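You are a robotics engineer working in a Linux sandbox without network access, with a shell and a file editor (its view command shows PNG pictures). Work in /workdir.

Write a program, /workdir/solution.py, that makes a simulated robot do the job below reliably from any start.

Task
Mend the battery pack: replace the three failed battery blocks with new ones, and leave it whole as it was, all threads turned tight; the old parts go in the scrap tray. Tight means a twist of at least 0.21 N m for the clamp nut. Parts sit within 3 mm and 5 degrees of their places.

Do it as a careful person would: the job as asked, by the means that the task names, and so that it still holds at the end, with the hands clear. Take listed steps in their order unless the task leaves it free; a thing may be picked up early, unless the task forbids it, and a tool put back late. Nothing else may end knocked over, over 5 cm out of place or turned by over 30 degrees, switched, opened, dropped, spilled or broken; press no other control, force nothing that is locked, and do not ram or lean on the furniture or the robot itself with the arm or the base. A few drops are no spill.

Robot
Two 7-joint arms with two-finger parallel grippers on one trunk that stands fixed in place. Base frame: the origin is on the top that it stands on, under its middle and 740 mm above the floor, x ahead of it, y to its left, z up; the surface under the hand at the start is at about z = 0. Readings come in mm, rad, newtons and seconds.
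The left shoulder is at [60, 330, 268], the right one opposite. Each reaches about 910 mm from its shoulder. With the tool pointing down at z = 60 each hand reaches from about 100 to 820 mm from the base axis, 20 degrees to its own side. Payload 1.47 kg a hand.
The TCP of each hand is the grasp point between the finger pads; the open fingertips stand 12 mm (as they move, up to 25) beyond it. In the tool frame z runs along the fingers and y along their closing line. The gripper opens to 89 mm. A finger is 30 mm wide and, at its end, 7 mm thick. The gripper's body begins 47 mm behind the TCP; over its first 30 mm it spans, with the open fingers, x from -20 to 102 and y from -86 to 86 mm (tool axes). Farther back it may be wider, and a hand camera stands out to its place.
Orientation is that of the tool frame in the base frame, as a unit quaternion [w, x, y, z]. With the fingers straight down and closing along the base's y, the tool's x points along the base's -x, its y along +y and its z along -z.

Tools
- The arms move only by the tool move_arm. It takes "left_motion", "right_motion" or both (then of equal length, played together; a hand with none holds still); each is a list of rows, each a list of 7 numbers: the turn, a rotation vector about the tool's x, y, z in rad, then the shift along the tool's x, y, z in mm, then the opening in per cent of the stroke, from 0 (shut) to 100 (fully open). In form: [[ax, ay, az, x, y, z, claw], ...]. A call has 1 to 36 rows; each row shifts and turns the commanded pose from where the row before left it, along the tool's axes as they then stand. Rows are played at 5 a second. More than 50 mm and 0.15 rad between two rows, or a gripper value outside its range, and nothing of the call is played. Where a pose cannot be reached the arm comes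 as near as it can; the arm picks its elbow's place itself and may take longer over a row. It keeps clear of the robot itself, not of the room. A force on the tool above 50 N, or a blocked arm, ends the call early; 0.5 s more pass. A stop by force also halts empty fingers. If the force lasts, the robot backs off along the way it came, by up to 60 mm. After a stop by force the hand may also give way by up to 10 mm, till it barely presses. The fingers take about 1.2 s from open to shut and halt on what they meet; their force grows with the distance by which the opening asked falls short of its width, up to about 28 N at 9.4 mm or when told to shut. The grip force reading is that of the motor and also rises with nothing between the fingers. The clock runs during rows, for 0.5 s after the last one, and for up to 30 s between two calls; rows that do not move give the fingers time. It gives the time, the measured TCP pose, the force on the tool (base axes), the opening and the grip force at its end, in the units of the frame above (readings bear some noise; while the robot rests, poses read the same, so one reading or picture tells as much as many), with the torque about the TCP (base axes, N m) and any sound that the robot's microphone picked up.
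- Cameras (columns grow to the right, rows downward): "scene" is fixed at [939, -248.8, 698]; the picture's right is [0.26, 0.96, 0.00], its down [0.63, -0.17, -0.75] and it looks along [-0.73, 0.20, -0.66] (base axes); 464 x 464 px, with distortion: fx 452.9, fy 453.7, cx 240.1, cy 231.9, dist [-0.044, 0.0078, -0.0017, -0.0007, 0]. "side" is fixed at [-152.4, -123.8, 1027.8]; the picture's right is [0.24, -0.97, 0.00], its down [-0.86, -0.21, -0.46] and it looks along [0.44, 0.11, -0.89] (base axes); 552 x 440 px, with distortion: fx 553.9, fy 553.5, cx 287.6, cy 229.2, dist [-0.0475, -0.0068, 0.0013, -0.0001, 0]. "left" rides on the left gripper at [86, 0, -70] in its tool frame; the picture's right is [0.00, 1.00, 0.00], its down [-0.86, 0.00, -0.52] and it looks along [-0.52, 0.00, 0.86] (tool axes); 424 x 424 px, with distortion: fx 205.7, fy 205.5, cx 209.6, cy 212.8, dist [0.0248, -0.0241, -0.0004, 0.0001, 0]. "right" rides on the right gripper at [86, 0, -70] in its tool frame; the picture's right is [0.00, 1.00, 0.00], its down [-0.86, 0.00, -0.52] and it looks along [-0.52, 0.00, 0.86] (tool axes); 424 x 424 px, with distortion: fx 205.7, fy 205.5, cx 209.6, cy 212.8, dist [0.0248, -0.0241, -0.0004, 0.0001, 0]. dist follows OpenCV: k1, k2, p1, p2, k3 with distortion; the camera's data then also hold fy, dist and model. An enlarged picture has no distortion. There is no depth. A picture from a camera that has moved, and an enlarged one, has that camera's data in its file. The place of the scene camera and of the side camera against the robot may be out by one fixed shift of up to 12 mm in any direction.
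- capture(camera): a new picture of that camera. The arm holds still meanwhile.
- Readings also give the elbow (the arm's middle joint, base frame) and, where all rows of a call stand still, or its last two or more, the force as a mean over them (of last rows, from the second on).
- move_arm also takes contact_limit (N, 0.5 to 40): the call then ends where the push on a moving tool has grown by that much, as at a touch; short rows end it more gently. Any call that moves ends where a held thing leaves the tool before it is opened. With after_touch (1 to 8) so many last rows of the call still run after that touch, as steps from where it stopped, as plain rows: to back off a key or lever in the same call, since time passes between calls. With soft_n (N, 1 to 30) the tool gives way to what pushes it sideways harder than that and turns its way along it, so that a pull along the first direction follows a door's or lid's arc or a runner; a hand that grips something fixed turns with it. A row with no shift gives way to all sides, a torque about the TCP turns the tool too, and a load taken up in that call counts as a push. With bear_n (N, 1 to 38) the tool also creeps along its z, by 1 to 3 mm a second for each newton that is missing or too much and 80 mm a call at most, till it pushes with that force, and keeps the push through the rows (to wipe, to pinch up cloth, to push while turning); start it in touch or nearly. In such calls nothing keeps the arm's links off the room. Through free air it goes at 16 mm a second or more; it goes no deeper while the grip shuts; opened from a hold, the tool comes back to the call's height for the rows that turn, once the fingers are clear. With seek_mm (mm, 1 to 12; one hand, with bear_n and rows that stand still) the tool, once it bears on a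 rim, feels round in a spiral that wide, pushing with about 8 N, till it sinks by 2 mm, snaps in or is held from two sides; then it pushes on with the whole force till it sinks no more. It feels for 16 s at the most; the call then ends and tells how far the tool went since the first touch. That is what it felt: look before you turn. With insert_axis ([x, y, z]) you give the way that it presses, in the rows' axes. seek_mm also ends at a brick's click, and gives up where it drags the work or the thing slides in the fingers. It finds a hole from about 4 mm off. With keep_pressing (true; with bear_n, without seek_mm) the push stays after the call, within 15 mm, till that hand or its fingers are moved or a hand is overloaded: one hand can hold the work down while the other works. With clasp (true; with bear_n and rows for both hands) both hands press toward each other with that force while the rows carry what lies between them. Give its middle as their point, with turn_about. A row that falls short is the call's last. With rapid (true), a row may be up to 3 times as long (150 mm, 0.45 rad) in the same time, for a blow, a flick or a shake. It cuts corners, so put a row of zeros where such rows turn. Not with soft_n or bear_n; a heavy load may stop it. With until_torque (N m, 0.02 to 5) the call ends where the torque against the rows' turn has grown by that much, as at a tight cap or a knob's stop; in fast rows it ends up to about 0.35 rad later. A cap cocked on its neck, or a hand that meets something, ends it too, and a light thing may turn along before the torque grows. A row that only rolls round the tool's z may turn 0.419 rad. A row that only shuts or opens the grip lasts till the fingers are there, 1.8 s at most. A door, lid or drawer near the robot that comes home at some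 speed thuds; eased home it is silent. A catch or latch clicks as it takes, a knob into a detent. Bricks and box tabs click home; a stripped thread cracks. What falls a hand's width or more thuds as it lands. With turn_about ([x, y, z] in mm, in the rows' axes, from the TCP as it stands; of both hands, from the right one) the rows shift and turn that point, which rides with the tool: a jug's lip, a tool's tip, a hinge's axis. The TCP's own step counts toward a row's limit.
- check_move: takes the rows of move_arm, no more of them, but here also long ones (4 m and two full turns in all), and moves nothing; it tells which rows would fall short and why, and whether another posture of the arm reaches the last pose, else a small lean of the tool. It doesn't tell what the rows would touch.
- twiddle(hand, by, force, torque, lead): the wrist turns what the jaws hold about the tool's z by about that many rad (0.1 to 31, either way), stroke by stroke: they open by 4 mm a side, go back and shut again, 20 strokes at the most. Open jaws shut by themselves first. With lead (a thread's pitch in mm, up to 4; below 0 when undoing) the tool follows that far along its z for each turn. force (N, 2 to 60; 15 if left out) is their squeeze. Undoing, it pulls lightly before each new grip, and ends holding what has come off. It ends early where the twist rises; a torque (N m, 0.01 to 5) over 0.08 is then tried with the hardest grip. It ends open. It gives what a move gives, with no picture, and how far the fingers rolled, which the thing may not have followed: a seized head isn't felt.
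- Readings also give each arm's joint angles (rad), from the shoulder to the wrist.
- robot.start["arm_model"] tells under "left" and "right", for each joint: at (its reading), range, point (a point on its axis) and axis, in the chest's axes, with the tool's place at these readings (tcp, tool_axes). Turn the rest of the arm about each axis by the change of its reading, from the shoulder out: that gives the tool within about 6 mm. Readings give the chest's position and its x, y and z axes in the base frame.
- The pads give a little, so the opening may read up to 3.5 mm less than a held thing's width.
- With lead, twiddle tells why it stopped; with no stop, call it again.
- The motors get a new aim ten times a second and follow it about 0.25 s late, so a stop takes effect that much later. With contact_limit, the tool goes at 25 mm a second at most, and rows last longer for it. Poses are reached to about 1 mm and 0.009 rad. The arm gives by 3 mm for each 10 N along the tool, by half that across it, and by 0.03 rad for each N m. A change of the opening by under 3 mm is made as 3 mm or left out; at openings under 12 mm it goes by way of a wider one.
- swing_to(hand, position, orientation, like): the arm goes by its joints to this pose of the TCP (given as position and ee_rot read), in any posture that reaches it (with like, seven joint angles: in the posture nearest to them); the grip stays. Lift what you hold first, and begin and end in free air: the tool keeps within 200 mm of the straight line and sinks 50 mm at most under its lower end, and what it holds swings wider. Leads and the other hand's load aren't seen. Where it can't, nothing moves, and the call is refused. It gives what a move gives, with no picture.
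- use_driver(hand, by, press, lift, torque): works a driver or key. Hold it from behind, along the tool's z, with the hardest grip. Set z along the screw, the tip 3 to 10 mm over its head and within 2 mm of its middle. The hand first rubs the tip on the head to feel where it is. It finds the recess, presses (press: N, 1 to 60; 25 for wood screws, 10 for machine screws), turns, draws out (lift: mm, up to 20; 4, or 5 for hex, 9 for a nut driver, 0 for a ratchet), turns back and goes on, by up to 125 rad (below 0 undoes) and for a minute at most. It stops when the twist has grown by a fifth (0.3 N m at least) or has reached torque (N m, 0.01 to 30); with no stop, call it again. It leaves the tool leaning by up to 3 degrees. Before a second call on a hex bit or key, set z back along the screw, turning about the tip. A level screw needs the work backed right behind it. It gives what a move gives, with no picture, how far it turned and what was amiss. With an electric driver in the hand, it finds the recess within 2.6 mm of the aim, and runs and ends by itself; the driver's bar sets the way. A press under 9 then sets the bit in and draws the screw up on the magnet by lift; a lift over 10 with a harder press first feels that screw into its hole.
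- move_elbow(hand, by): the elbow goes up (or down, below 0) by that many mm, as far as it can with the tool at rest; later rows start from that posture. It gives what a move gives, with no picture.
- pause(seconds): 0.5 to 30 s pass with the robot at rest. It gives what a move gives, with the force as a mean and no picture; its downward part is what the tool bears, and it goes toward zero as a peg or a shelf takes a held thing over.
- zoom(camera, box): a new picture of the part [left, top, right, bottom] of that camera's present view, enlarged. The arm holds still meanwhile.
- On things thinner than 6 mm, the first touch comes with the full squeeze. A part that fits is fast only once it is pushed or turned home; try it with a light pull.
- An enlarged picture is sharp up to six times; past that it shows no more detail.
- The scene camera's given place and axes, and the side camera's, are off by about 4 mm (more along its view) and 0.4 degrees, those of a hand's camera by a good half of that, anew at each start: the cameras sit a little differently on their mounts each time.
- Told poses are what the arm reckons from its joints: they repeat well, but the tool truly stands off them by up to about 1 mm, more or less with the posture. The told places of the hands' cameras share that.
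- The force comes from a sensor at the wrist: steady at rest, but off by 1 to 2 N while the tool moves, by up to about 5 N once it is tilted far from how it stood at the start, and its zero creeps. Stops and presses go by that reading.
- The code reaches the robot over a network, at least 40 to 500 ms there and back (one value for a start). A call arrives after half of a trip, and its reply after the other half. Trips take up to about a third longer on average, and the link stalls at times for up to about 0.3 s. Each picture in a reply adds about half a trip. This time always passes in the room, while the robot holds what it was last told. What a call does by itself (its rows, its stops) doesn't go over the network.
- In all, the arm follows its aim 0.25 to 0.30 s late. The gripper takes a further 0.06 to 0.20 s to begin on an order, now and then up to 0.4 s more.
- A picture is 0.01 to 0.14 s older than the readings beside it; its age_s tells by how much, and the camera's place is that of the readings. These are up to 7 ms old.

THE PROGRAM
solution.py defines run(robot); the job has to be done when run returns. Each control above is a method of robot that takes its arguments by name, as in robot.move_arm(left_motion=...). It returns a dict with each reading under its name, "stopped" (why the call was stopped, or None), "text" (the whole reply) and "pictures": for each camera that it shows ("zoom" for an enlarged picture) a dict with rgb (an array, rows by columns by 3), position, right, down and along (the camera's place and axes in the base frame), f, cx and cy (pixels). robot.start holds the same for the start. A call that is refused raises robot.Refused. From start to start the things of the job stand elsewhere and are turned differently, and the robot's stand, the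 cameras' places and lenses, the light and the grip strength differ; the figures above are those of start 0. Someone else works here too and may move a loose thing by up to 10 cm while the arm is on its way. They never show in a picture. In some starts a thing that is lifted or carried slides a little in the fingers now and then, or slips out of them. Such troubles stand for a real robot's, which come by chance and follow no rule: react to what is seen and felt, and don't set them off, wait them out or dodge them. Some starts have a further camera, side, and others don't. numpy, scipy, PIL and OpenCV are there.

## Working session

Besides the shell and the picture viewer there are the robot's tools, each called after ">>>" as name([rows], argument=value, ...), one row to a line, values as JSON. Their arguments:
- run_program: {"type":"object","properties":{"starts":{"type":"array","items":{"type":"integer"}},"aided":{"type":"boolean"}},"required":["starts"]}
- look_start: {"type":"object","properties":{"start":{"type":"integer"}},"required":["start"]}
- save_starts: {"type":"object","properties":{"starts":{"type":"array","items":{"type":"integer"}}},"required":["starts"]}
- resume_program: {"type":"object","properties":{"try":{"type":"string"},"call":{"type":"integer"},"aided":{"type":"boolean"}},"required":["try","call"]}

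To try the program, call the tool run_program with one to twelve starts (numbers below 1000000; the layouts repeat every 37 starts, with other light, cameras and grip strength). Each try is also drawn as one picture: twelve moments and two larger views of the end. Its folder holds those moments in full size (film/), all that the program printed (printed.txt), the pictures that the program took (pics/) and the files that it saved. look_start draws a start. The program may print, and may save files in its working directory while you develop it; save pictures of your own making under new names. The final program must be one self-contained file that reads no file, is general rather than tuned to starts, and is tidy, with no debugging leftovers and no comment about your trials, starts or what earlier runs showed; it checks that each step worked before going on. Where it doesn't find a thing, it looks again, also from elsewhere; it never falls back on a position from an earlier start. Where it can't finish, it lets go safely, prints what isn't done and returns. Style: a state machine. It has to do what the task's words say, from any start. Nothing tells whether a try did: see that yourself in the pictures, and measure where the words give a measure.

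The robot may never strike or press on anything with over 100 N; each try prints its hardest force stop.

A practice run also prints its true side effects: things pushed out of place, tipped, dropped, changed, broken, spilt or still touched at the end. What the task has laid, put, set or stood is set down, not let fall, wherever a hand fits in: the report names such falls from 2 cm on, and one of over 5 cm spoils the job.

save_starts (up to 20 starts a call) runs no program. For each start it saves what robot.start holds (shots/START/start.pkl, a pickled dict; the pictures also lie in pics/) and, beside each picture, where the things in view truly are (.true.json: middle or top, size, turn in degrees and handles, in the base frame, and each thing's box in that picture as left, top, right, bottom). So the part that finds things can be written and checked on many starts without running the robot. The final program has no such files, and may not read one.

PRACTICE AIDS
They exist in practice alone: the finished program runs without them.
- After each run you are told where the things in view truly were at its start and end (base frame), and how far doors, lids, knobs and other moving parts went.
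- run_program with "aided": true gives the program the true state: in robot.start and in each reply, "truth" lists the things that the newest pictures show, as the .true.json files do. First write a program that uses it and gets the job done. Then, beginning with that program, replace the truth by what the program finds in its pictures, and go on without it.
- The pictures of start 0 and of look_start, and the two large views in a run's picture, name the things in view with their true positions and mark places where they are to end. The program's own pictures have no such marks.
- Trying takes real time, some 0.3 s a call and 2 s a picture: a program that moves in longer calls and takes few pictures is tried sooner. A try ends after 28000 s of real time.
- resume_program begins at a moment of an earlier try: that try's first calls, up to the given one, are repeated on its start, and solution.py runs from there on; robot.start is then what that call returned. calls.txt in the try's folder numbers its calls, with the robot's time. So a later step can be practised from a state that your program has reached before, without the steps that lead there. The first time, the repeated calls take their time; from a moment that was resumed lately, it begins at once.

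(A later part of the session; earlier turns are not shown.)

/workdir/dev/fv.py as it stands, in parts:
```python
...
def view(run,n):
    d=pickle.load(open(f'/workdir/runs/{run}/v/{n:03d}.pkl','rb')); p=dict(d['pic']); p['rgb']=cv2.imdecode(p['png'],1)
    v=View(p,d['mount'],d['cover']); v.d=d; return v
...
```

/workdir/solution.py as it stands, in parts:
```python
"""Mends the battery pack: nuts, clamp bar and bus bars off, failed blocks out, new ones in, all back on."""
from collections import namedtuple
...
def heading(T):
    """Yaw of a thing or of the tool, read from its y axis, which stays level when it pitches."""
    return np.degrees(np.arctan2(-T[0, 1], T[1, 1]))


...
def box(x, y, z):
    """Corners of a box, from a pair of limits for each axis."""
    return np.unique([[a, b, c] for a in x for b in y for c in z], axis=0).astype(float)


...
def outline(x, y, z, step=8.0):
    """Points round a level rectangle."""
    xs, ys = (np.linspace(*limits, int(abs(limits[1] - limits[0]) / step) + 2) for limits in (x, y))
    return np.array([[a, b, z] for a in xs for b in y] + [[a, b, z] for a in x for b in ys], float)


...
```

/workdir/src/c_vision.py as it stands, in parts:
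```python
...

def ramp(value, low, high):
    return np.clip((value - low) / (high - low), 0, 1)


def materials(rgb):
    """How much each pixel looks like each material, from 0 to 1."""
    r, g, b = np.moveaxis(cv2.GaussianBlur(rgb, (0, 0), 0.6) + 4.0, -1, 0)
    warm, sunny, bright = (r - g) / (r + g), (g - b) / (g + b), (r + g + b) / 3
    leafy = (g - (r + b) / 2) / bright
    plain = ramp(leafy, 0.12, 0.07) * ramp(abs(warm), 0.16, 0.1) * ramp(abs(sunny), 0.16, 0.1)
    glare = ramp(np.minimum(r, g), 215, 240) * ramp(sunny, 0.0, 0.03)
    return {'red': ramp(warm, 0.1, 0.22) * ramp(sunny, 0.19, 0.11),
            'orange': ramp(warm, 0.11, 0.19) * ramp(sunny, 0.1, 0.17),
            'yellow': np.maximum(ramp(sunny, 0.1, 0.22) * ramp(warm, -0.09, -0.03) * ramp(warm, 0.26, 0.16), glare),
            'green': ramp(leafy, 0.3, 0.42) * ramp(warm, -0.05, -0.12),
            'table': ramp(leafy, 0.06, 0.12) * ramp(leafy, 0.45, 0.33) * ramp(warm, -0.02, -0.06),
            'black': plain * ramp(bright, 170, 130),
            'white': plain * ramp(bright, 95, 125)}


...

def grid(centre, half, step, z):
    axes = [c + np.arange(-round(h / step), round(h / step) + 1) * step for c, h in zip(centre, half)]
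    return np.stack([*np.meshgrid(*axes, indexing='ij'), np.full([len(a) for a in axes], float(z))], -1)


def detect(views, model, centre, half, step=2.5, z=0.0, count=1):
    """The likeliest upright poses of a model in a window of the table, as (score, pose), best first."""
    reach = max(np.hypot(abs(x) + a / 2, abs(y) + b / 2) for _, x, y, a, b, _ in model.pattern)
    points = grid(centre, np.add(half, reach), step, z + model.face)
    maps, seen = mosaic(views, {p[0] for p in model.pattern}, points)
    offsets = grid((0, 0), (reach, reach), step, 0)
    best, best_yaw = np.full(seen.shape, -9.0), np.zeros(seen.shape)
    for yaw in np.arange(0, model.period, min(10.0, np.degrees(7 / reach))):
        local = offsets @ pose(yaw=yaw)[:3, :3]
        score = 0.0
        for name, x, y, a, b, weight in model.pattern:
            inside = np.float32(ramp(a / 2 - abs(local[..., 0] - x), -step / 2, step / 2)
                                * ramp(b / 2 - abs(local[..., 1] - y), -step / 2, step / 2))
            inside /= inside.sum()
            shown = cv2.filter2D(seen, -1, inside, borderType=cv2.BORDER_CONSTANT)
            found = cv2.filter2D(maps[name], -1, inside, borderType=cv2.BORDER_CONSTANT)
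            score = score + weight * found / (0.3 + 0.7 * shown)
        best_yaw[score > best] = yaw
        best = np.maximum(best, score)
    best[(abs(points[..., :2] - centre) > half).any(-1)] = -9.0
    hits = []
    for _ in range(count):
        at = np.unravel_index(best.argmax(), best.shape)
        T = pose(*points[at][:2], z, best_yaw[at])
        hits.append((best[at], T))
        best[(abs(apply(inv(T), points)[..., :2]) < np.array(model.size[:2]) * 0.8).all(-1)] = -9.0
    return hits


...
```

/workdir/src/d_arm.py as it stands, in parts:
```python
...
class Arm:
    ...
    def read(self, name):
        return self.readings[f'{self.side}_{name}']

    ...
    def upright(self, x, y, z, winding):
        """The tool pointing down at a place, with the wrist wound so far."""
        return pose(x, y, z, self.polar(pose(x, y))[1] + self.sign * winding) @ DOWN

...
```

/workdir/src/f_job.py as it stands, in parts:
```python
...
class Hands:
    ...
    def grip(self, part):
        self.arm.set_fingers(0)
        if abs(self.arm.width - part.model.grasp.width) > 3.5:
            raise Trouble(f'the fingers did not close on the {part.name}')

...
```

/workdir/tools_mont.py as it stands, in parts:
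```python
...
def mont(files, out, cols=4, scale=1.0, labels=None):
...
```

```bash
cd /workdir && mkdir -p old && cp -r src old/src_v1 && cat > src/a_geom.py <<'E'
"""Mends the battery pack: nuts, clamp bar and bus bars off, failed blocks out, new ones in, all back on."""
from collections import namedtuple
from enum import Enum, auto
from functools import cached_property
from heapq import heapify, heappop, heappush
from itertools import islice, product

import cv2
import numpy as np
from scipy.ndimage import distance_transform_edt, minimum_filter1d
from scipy.spatial.transform import Rotation


# ---------------------------------------------------------------- geometry (mm, degrees, 4 x 4 poses)

def pose(x=0.0, y=0.0, z=0.0, yaw=0.0, pitch=0.0, roll=0.0):
    T = np.eye(4)
    T[:3, :3] = Rotation.from_euler('ZYX', [yaw, pitch, roll], degrees=True).as_matrix()
    T[:3, 3] = x, y, z
    return T


def twist(v):
    """The pose made of a shift and a rotation vector, or an array of such poses."""
    v = np.asarray(v, float)
    T = np.tile(np.eye(4), (*v.shape[:-1], 1, 1))
    T[..., :3, :3] = Rotation.from_rotvec(v[..., 3:].reshape(-1, 3), degrees=True).as_matrix().reshape(*T.shape[:-2], 3, 3)
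    T[..., :3, 3] = v[..., :3]
    return T


def untwist(T):
    return np.r_[T[:3, 3], Rotation.from_matrix(T[:3, :3]).as_rotvec(degrees=True)]


def apply(T, points):
    return np.asarray(points, float) @ T[:3, :3].T + T[:3, 3]


def wrap(angle, period=360.0):
    return (angle + period / 2) % period - period / 2


def ramp(value, low, high):
    return np.clip((value - low) / (high - low), 0, 1)


def heading(T):
    """Yaw of a thing or of the tool, read from its y axis, which stays level when it pitches."""
    return np.degrees(np.arctan2(-T[0, 1], T[1, 1]))


def tilt(T):
    """How far a thing leans from upright."""
    return np.degrees(np.arccos(np.clip(T[..., 2, 2], -1, 1)))


def raised(T, dz):
    return pose(z=dz) @ T


def levelled(T, z):
    return pose(T[0, 3], T[1, 3], z, heading(T))


def box(x, y, z):
    """Corners of a box, from a pair of limits for each axis."""
    return np.unique([[a, b, c] for a in x for b in y for c in z], axis=0).astype(float)


def patch(x, y, z, length, width):
    return box((x - length / 2, x + length / 2), (y - width / 2, y + width / 2), (z, z))


def ring(x, y, z, radius):
    a = np.linspace(0, 2 * np.pi, 24, endpoint=False)
    return np.c_[x + radius * np.cos(a), y + radius * np.sin(a), np.full(len(a), z)]


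def outline(x, y, z, step=8.0):
    """Points round a level rectangle."""
    xs, ys = (np.linspace(*limits, int(abs(limits[1] - limits[0]) / step) + 2) for limits in (x, y))
    return np.array([[a, b, z] for a in xs for b in y] + [[a, b, z] for a in x for b in ys], float)


def grid(centre, half, step, z):
    axes = [c + np.arange(-round(h / step), round(h / step) + 1) * step for c, h in zip(centre, half)]
    return np.stack([*np.meshgrid(*axes, indexing='ij'), np.full([len(a) for a in axes], float(z))], -1)


def outside(beyond):
    """Distance from a box, below 0 inside, for points that lie so far beyond its faces along each axis."""
    return np.linalg.norm(np.maximum(beyond, 0), axis=-1) + np.minimum(beyond.max(-1), 0)


inv = np.linalg.inv
DOWN = pose(pitch=180)


E
cat > src/b_models.py <<'E'
# ---------------------------------------------------------------- the gripper

def fingertip(opening):
    """How far the fingertips stand beyond the TCP."""
    return 25 - 13 * (max(opening - 20, 0) / 69) ** 2


def gripper_solids(opening):
    """What the hand's camera sees of the gripper, as convex solids in the tool frame."""
    half, tip = opening / 2, fingertip(opening)
    solids = [box((-22, 22), (-60, 60), (-66, -52))]
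    for side in (-1, 1):
        solids.append(np.r_[box((-16, 16), (side * (half - 0.3), side * (half + 8)), (tip + 1, tip + 1)),
                            box((-16, 16), (side * (half - 0.3), side * (half + 16)), (tip - 45, tip - 8))])
        solids.append(np.r_[box((-19, 19), (side * half, side * (half + 26)), (tip - 55, tip - 38)),
                            box((-19, 19), (side * 10, side * (55 + 0.4 * half)), (-60, -55))])
    return solids


def gripper_points(opening):
    """Points on the hull of the gripper and wrist, in the tool frame."""
    half, tip, wide = opening / 2, fingertip(opening), 50 + 0.41 * opening
    points = [outline((-22, 22), (-wide, wide), z) for z in (-47, -62)]
    points += [outline((22, 104), (-45, 45), -47), outline((-45, 110), (-50, 50), -90, 20)]
    points += [ring(0, 0, z, radius) for z, radius in ((-140, 55), (-200, 55), (-270, 70))]
    for side, z in product((-1, 1), np.linspace(tip, -38, 8)):
        thick = np.interp(-z, (-tip, 9 - tip, 35 - tip, 30), (7, 14.5, 16, 42))
        points.append(outline((-15, 15), (side * half, side * (half + thick)), z))
    return np.vstack(points)


# ---------------------------------------------------------------- the parts

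SLOTS = (-105, -63, -21, 21, 63, 105)   # along the pack
STUD, RAIL = 140, 38                    # studs and pins along the pack; bus bars across it
FLOOR, BLOCK_TOP, BAR_SEAT, BAR_REST, TRAY_FLOOR = 6, 68, 72, 74, 4
NUT_SEAT, NUT_START, STUD_TOP = 75.5, 83, 86
THREAD = 1.25
MATERIALS = ('table', 'plain', 'red', 'orange', 'yellow', 'green')

# The tool's pose in a part's frame, the width between the fingers, and a cost that is 0 for the part's usual grip.
Grip = namedtuple('Grip', 'pose width cost')


def slab(material, x, y, z, rounded=False):
    """A solid from a pair of limits, or a half width, for each axis; a rounded one is an upright cylinder."""
    low, high = np.transpose([sorted(limits) if np.ndim(limits) else (-limits, limits) for limits in (x, y, z)])
    return np.r_[(low + high) / 2, (high - low) / 2, rounded, MATERIALS.index(material)]


def rod(material, x, y, z, radius):
    return slab(material, (x - radius, x + radius), (y - radius, y + radius), z, True)


class Model:
    """The shape and look of a kind of part. Its frame stands on its foot, with x along it toward the red end or side.

    solids: its body, from slab and rod. marks: convex outlines or single edges to fit, each with its channel.
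    pattern: rectangles (material, x, y, length, width, weight) as seen from above at the height face.
    period: the turn after which it looks the same. hold: for its usual grip, the TCP's height, the width, and an
    opening that fits inside the pack. rests: the ways to put it down, as (steps left until it stands, roll, pitch).
    """

    def __init__(self, solids, marks, pattern, face, period, hold=(0, 0, 0), rests=()):
        self.solids, self.marks, self.pattern, self.face, self.period = np.array(solids), marks, pattern, face, period
        self.height, self.width, self.snug = hold
        self.half = (abs(self.solids[:, :3]) + self.solids[:, 3:6]).max(0) * (1, 1, 0.5)
        self.centre = np.array([0, 0, self.half[2]])
        self.corners = self.centre + self.half * box((-1, 1), (-1, 1), (-1, 1))
        self.rests = [(steps, pose(pitch=pitch) @ pose(**{'yaw' if period < 90 else 'roll': roll}))
                      for steps, roll, pitch in rests]

    def gap(self, points):
        """How far points in its frame lie outside its body."""
        offset = abs(points[..., None, :] - self.solids[:, :3])
        radial = np.hypot(offset[..., :1], offset[..., 1:2]) * (1, 0, 0) + offset * (0, 0, 1)
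        return outside(np.where(self.solids[:, 6:7] > 0, radial, offset) - self.solids[:, 3:6]).min(-1)

    def cast(self, origin, rays):
        """How far along the rays its body is first met, all solids taken as boxes, and the material there."""
        rays = np.float32(rays + 1e-7)[:, None]
        middle, reach = np.float32(self.solids[:, :3] - origin) / rays, np.float32(self.solids[:, 3:6]) / abs(rays)
        near, far = (middle - reach).max(-1), (middle + reach).min(-1)
        near[(near > far) | (near < 0)] = np.inf
        return near.min(1), self.solids[near.argmin(1), 7]

    @cached_property
    def skin(self):
        """Points spread evenly over its surface in no order, as rows of place, normal and material."""
        random, number = np.random.default_rng(0), 6000
        areas = (self.solids[:, 3:6].prod(1, keepdims=True) / self.solids[:, 3:6]).ravel()
        index, axis = np.divmod(random.choice(len(areas), number, p=areas / areas.sum()), 3)
        solid, normal = self.solids[index], np.eye(3)[axis] * random.choice((-1, 1), (number, 1))
        unit = np.where(normal, normal, random.uniform(-1, 1, (number, 3)))
        rounded = solid[:, 6] > 0
        unit[rounded, :2] *= (abs(unit[:, :2]).max(1) / np.hypot(unit[:, 0], unit[:, 1]))[rounded, None]
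        normal[rounded & (axis < 2)] = unit[rounded & (axis < 2)] * (1, 1, 0)
        points = solid[:, :3] + unit * solid[:, 3:6]
        return np.c_[points, normal, solid[:, 7]][self.gap(points + 0.05 * normal) > 0]

    def stance(self, attitude):
        """Its pose when it lies in an attitude with its middle over the origin."""
        x, y, _ = apply(attitude, self.centre)
        return pose(-x, -y, -apply(attitude, self.skin[:, :3])[:, 2].min()) @ attitude

    @cached_property
    def grips(self):
        """The usual grips and all others at which both pads meet enough of it."""
        turns = range(0, 360, 30 if self.period < 90 else 180)
        grips = [Grip(pose(z=self.height, yaw=turn) @ DOWN, self.width, 0) for turn in turns]
        closings = [pose(yaw=turn) for turn in turns] + [pose(roll=90), pose(roll=-90)]
        share = 8 * (self.solids[:, 3:6].prod(1, keepdims=True) / self.solids[:, 3:6]).sum() / 6000
        for closing, quarter, angle in product(closings, range(0, 360, 90), (0, 15, 35, 55, 75)):
            frame = pose(*self.centre) @ closing @ pose(pitch=quarter + angle)
            x, y, z = apply(inv(frame), self.skin[:, :3]).T
            for shift, depth in product((0, -6, 6, -12, 12, -24, 24, -60, 60, -110, 110), (9, 15, 21, 27)):
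                edge = np.minimum(15 - abs(x - shift), z[abs(x - shift) < 15].min(initial=999) + depth - z)
                if not (edge > 1).any():
                    continue
                low, high = y[edge > -2].min(), y[edge > -2].max()
                pads = [(edge > 1) & (abs(y - side) < 1.3) for side in (low, high)]
                area = share * min(pad.sum() for pad in pads)
                if area > 40 and high - low < 70:
                    tip, lever = z[edge > 0].min() + depth, np.hypot(x[pads[0]].mean(), z[pads[0]].mean())
                    grips.append(Grip(frame @ pose(shift, (low + high) / 2, tip - fingertip(high - low)), high - low,
                                      10 + 4 * (25 + lever) / np.sqrt(area)))
        return grips


def placed(marks, T):
    return [(channel, apply(T, points)) for channel, points in marks]


def block_model(label):
    solids = [slab('plain', 48, 12.5, (0, 62)), slab(label, 48.1, 12.6, (32, 56)), slab(label, 27, 11, (62, 62.2)),
              slab('red', (28, 48.1), 12.6, (56, 61)), slab('red', (29, 47), 11, (62, 62.2)),
              *(rod('plain', x, 0, (62, 66), 4) for x in (-RAIL, RAIL))]
    marks = [(label, patch(0, 0, 62.2, 54, 22)), ('red', patch(RAIL, 0, 62.2, 18, 22)),
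             *(('white', ring(x, 0, 66, 3.8)) for x in (-RAIL, RAIL))]
    pattern = [(label, 0, 0, 54, 20, 0.4), ('red', RAIL, 0, 18, 20, 0.6), ('red', RAIL, 0, 44, 46, -0.45),
               ('plain', -RAIL, 0, 18, 20, 0.2)]
    rests = [(0, 0, 0), (1, 0, 90), (1, 0, -90), (2, 90, 0), (2, -90, 0)]
    return Model(solids, marks, pattern, 62, 360, (61.5, 25, 28.4), rests)


# A bar that is let go while it leans falls on to its foot, or from its back on to its side.
BAR_RESTS = [(steps, side * roll, 0) for steps, roll in ((0, 0), (0.5, 40), (1, 90), (1.5, 140)) for side in (-1, 1)]


def bus_bar_model(colour):
    material, strokes = ('red', [(10, 2.4), (2.4, 10)]) if colour == 'red' else ('plain', [(10, 2.4)])
    solids = [slab(material, 149, 8, (0.2, 12)), slab(material, 30, 7, (12, 24)), slab('orange', 128, 5, (0, 0.2))]
    marks = [('white', patch(x, 0, 12.4, *stroke)) for x in (-85, 85) for stroke in strokes]
    marks += [(colour, box((-149, 149), (-8, 8), (0, 12))), *(('hole', ring(x, 0, 12, 3.5)) for x in (-STUD, STUD))]
    return Model(solids, marks, (), 12, 180, (28.5, 16, 26), BAR_RESTS)


def pack_model():
    solids = [slab('plain', 59, 155, (0, FLOOR)), *(slab('plain', (56 * k, 59 * k), 155, (0, 24)) for k in (-1, 1))]
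    solids += [slab('plain', 53, (y + 14 * k, y + 17 * k), (0, 22)) for y in SLOTS for k in (-1, 1)]
    marks = []
    for y in (-STUD, STUD):
        solids += [rod('plain', 0, y, (0, BLOCK_TOP), 5.5), rod('plain', 0, y, (0, STUD_TOP), 4)]
        for x, material in ((-RAIL, 'plain'), (RAIL, 'red')):
            solids += [slab(material, (x - 8, x + 8), (y - 7.5, y + 7.5), (0, BAR_SEAT)), rod('yellow', x, y, (0, 82), 2.5)]
            marks += [('brass', ring(x, y, 82, 2))]
    pattern = [('red', RAIL, 0, 14, 298, 0.45), ('plain', -RAIL, 0, 14, 298, 0.15), ('yellow', 0, 0, 16, 306, 0.5),
               ('red', 0, 0, 14, 298, -0.3), ('yellow', 0, 0, 100, 360, -0.3)]
    return Model(solids, marks, pattern, 86, 360)


PACK = pack_model()
NEW_BLOCK, FAILED_BLOCK = block_model('green'), block_model('orange')
RED_BAR, BLACK_BAR = bus_bar_model('red'), bus_bar_model('black')
CLAMP_BAR = Model([slab('yellow', 153, 10, (0, 8)), slab('yellow', 95, 6, (8, 24))],
                  [('yellow', box((-153, 153), (-10, 10), (0.3, 7.7))),
                   *(('yellow', np.array([[152.7 * k, 8 * k, 7.6], [152.7 * k, -8 * k, 7.6]])) for k in (-1, 1))],
                  (), 10, 180, (35, 12, 25), BAR_RESTS)
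NUT = Model([rod('yellow', 0, 0, (16, 30), 13.6), rod('yellow', 0, 0, (0, 16), 9)], [('brass', ring(0, 0, 30, 13.2))],
            (), 30, 1, (38, 27.5, 40), [(0, 0, 0), *((1, roll, 90) for roll in range(0, 360, 30)), (2, 0, 180)])
TRAY = Model([slab('red', 116, 96, (0, TRAY_FLOOR)), *(slab('red', (116 * k, 120 * k), 100, (0, 40)) for k in (-1, 1)),
              *(slab('red', 120, (96 * k, 100 * k), (0, 40)) for k in (-1, 1))],
             [('red', box((-120, 120), (-100, 100), (0, 40)))],
             [('red', 0, 0, 240, 200, 2.6), ('red', 0, 0, 300, 260, -2.6)], 30, 180)

RED_SEAT, BLACK_SEAT, CLAMP_SEAT = pose(RAIL, 0, BAR_SEAT, 90), pose(-RAIL, 0, BAR_SEAT, 90), pose(0, 0, BLOCK_TOP, 90)
SIGNS = [mark for mark in placed(RED_BAR.marks, RED_SEAT) + placed(BLACK_BAR.marks, BLACK_SEAT) if mark[0] == 'white']

E
python - <<'E'
s=open('/workdir/src/c_vision.py').read()
s=s.replace('''def ramp(value, low, high):
    return np.clip((value - low) / (high - low), 0, 1)


''','')
i=s.index('def grid('); j=s.index('def detect(')
s=s[:i]+s[j:]
s=s.replace("np.array(model.size[:2]) * 0.8","model.half[:2] * 1.6").replace("'black': plain * ramp(bright, 170, 130),","'plain': plain,")
open('/workdir/src/c_vision.py','w').write(s)
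E
cat > dev/truthscene.py <<'E'
from fv import *
import json
TM={'battery block':NEW_BLOCK,'failed battery block':FAILED_BLOCK,'red bus bar':RED_BAR,'black bus bar':BLACK_BAR,'clamp bar':CLAMP_BAR,'clamp nut':NUT,'scrap tray':TRAY}
def things_of(truth,pack=None):
    out=[]
    for t in truth:
        if t['name'] in TM and 'centre' in t and t.get('tilt',0)<5:
            m=TM[t['name']]; c=t['centre']; out.append((m,pose(c[0],c[1],c[2]-m.half[2],t['yaw']+(90 if 'block' in t['name'] or m is TRAY else 0))))
        if t['name']=='battery cradle': pack=pose(*t['centre'][:2],0,t['yaw']+90)
    if pack is not None: out.append((PACK,pack))
    return out
def render(v,things,step=1):
    h,w=v.open.shape; px=np.stack(np.meshgrid(np.arange(0,w,step),np.arange(0,h,step)),-1).reshape(-1,2)
    rays=np.c_[(px-v.centre)/v.focal,np.ones(len(px))]@v.camera[:3,:3].T; o=v.camera[:3,3]
    d=np.where(rays[:,2]<0,-o[2]/rays[:,2],np.inf); m=np.zeros(len(d))
    for model,T in things:
        n,k=model.cast(apply(inv(T),o),rays@T[:3,:3]); m=np.where(n<d,k,m); d=np.minimum(n,d)
    return d.reshape(h//step,-1),m.reshape(h//step,-1).astype(int)
def overlay(v,things,s=1):
    d,m=render(v,things); im=v.rgb[:,:,::-1].astype(np.uint8).copy()
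    e=(np.diff(m,axis=0,append=0)!=0)|(np.diff(m,axis=1,append=0)!=0)|(abs(np.diff(d,axis=0,append=0))>6)|(abs(np.diff(d,axis=1,append=0))>6)
    im[e]=im[e]*0.4+np.array([255,255,0])*0.6; return im
COL=np.array([[90,110,60],[128,128,128],[0,0,255],[0,128,255],[0,230,230],[0,255,0]],np.float32)
def classes(v): return sum(v.material(n)[...,None]*c for n,c in zip(MATERIALS,COL)).clip(0,255).astype(np.uint8)
E
cd dev && python - <<'E'
from truthscene import *
import time
for m in (NEW_BLOCK,RED_BAR,CLAMP_BAR,NUT):
    t=time.time(); print(len(m.skin),len(m.grips),time.time()-t)
ims=[]
for r,n,P in (('016_start3',11,pose(365,-10)),('016_start3',35,pose(365,-10)),('017_start3',11,None),('017_start3',28,None),('015_start0',16,None),('015_start0',17,None)):
    v=view(r,n); ims+= [overlay(v,things_of(v.d['truth'],P if P is not None else pose(377,-11,0,3.4) if '017' in r else None)),classes(v)]
mont(ims,'/workdir/tmp/m.png',4,1,['']*len(ims))
E
```

```text
3426 2118 0.22073864936828613
4372 2488 0.2538154125213623
5055 2090 0.2592482566833496
5183 4444 0.9236588478088379
```

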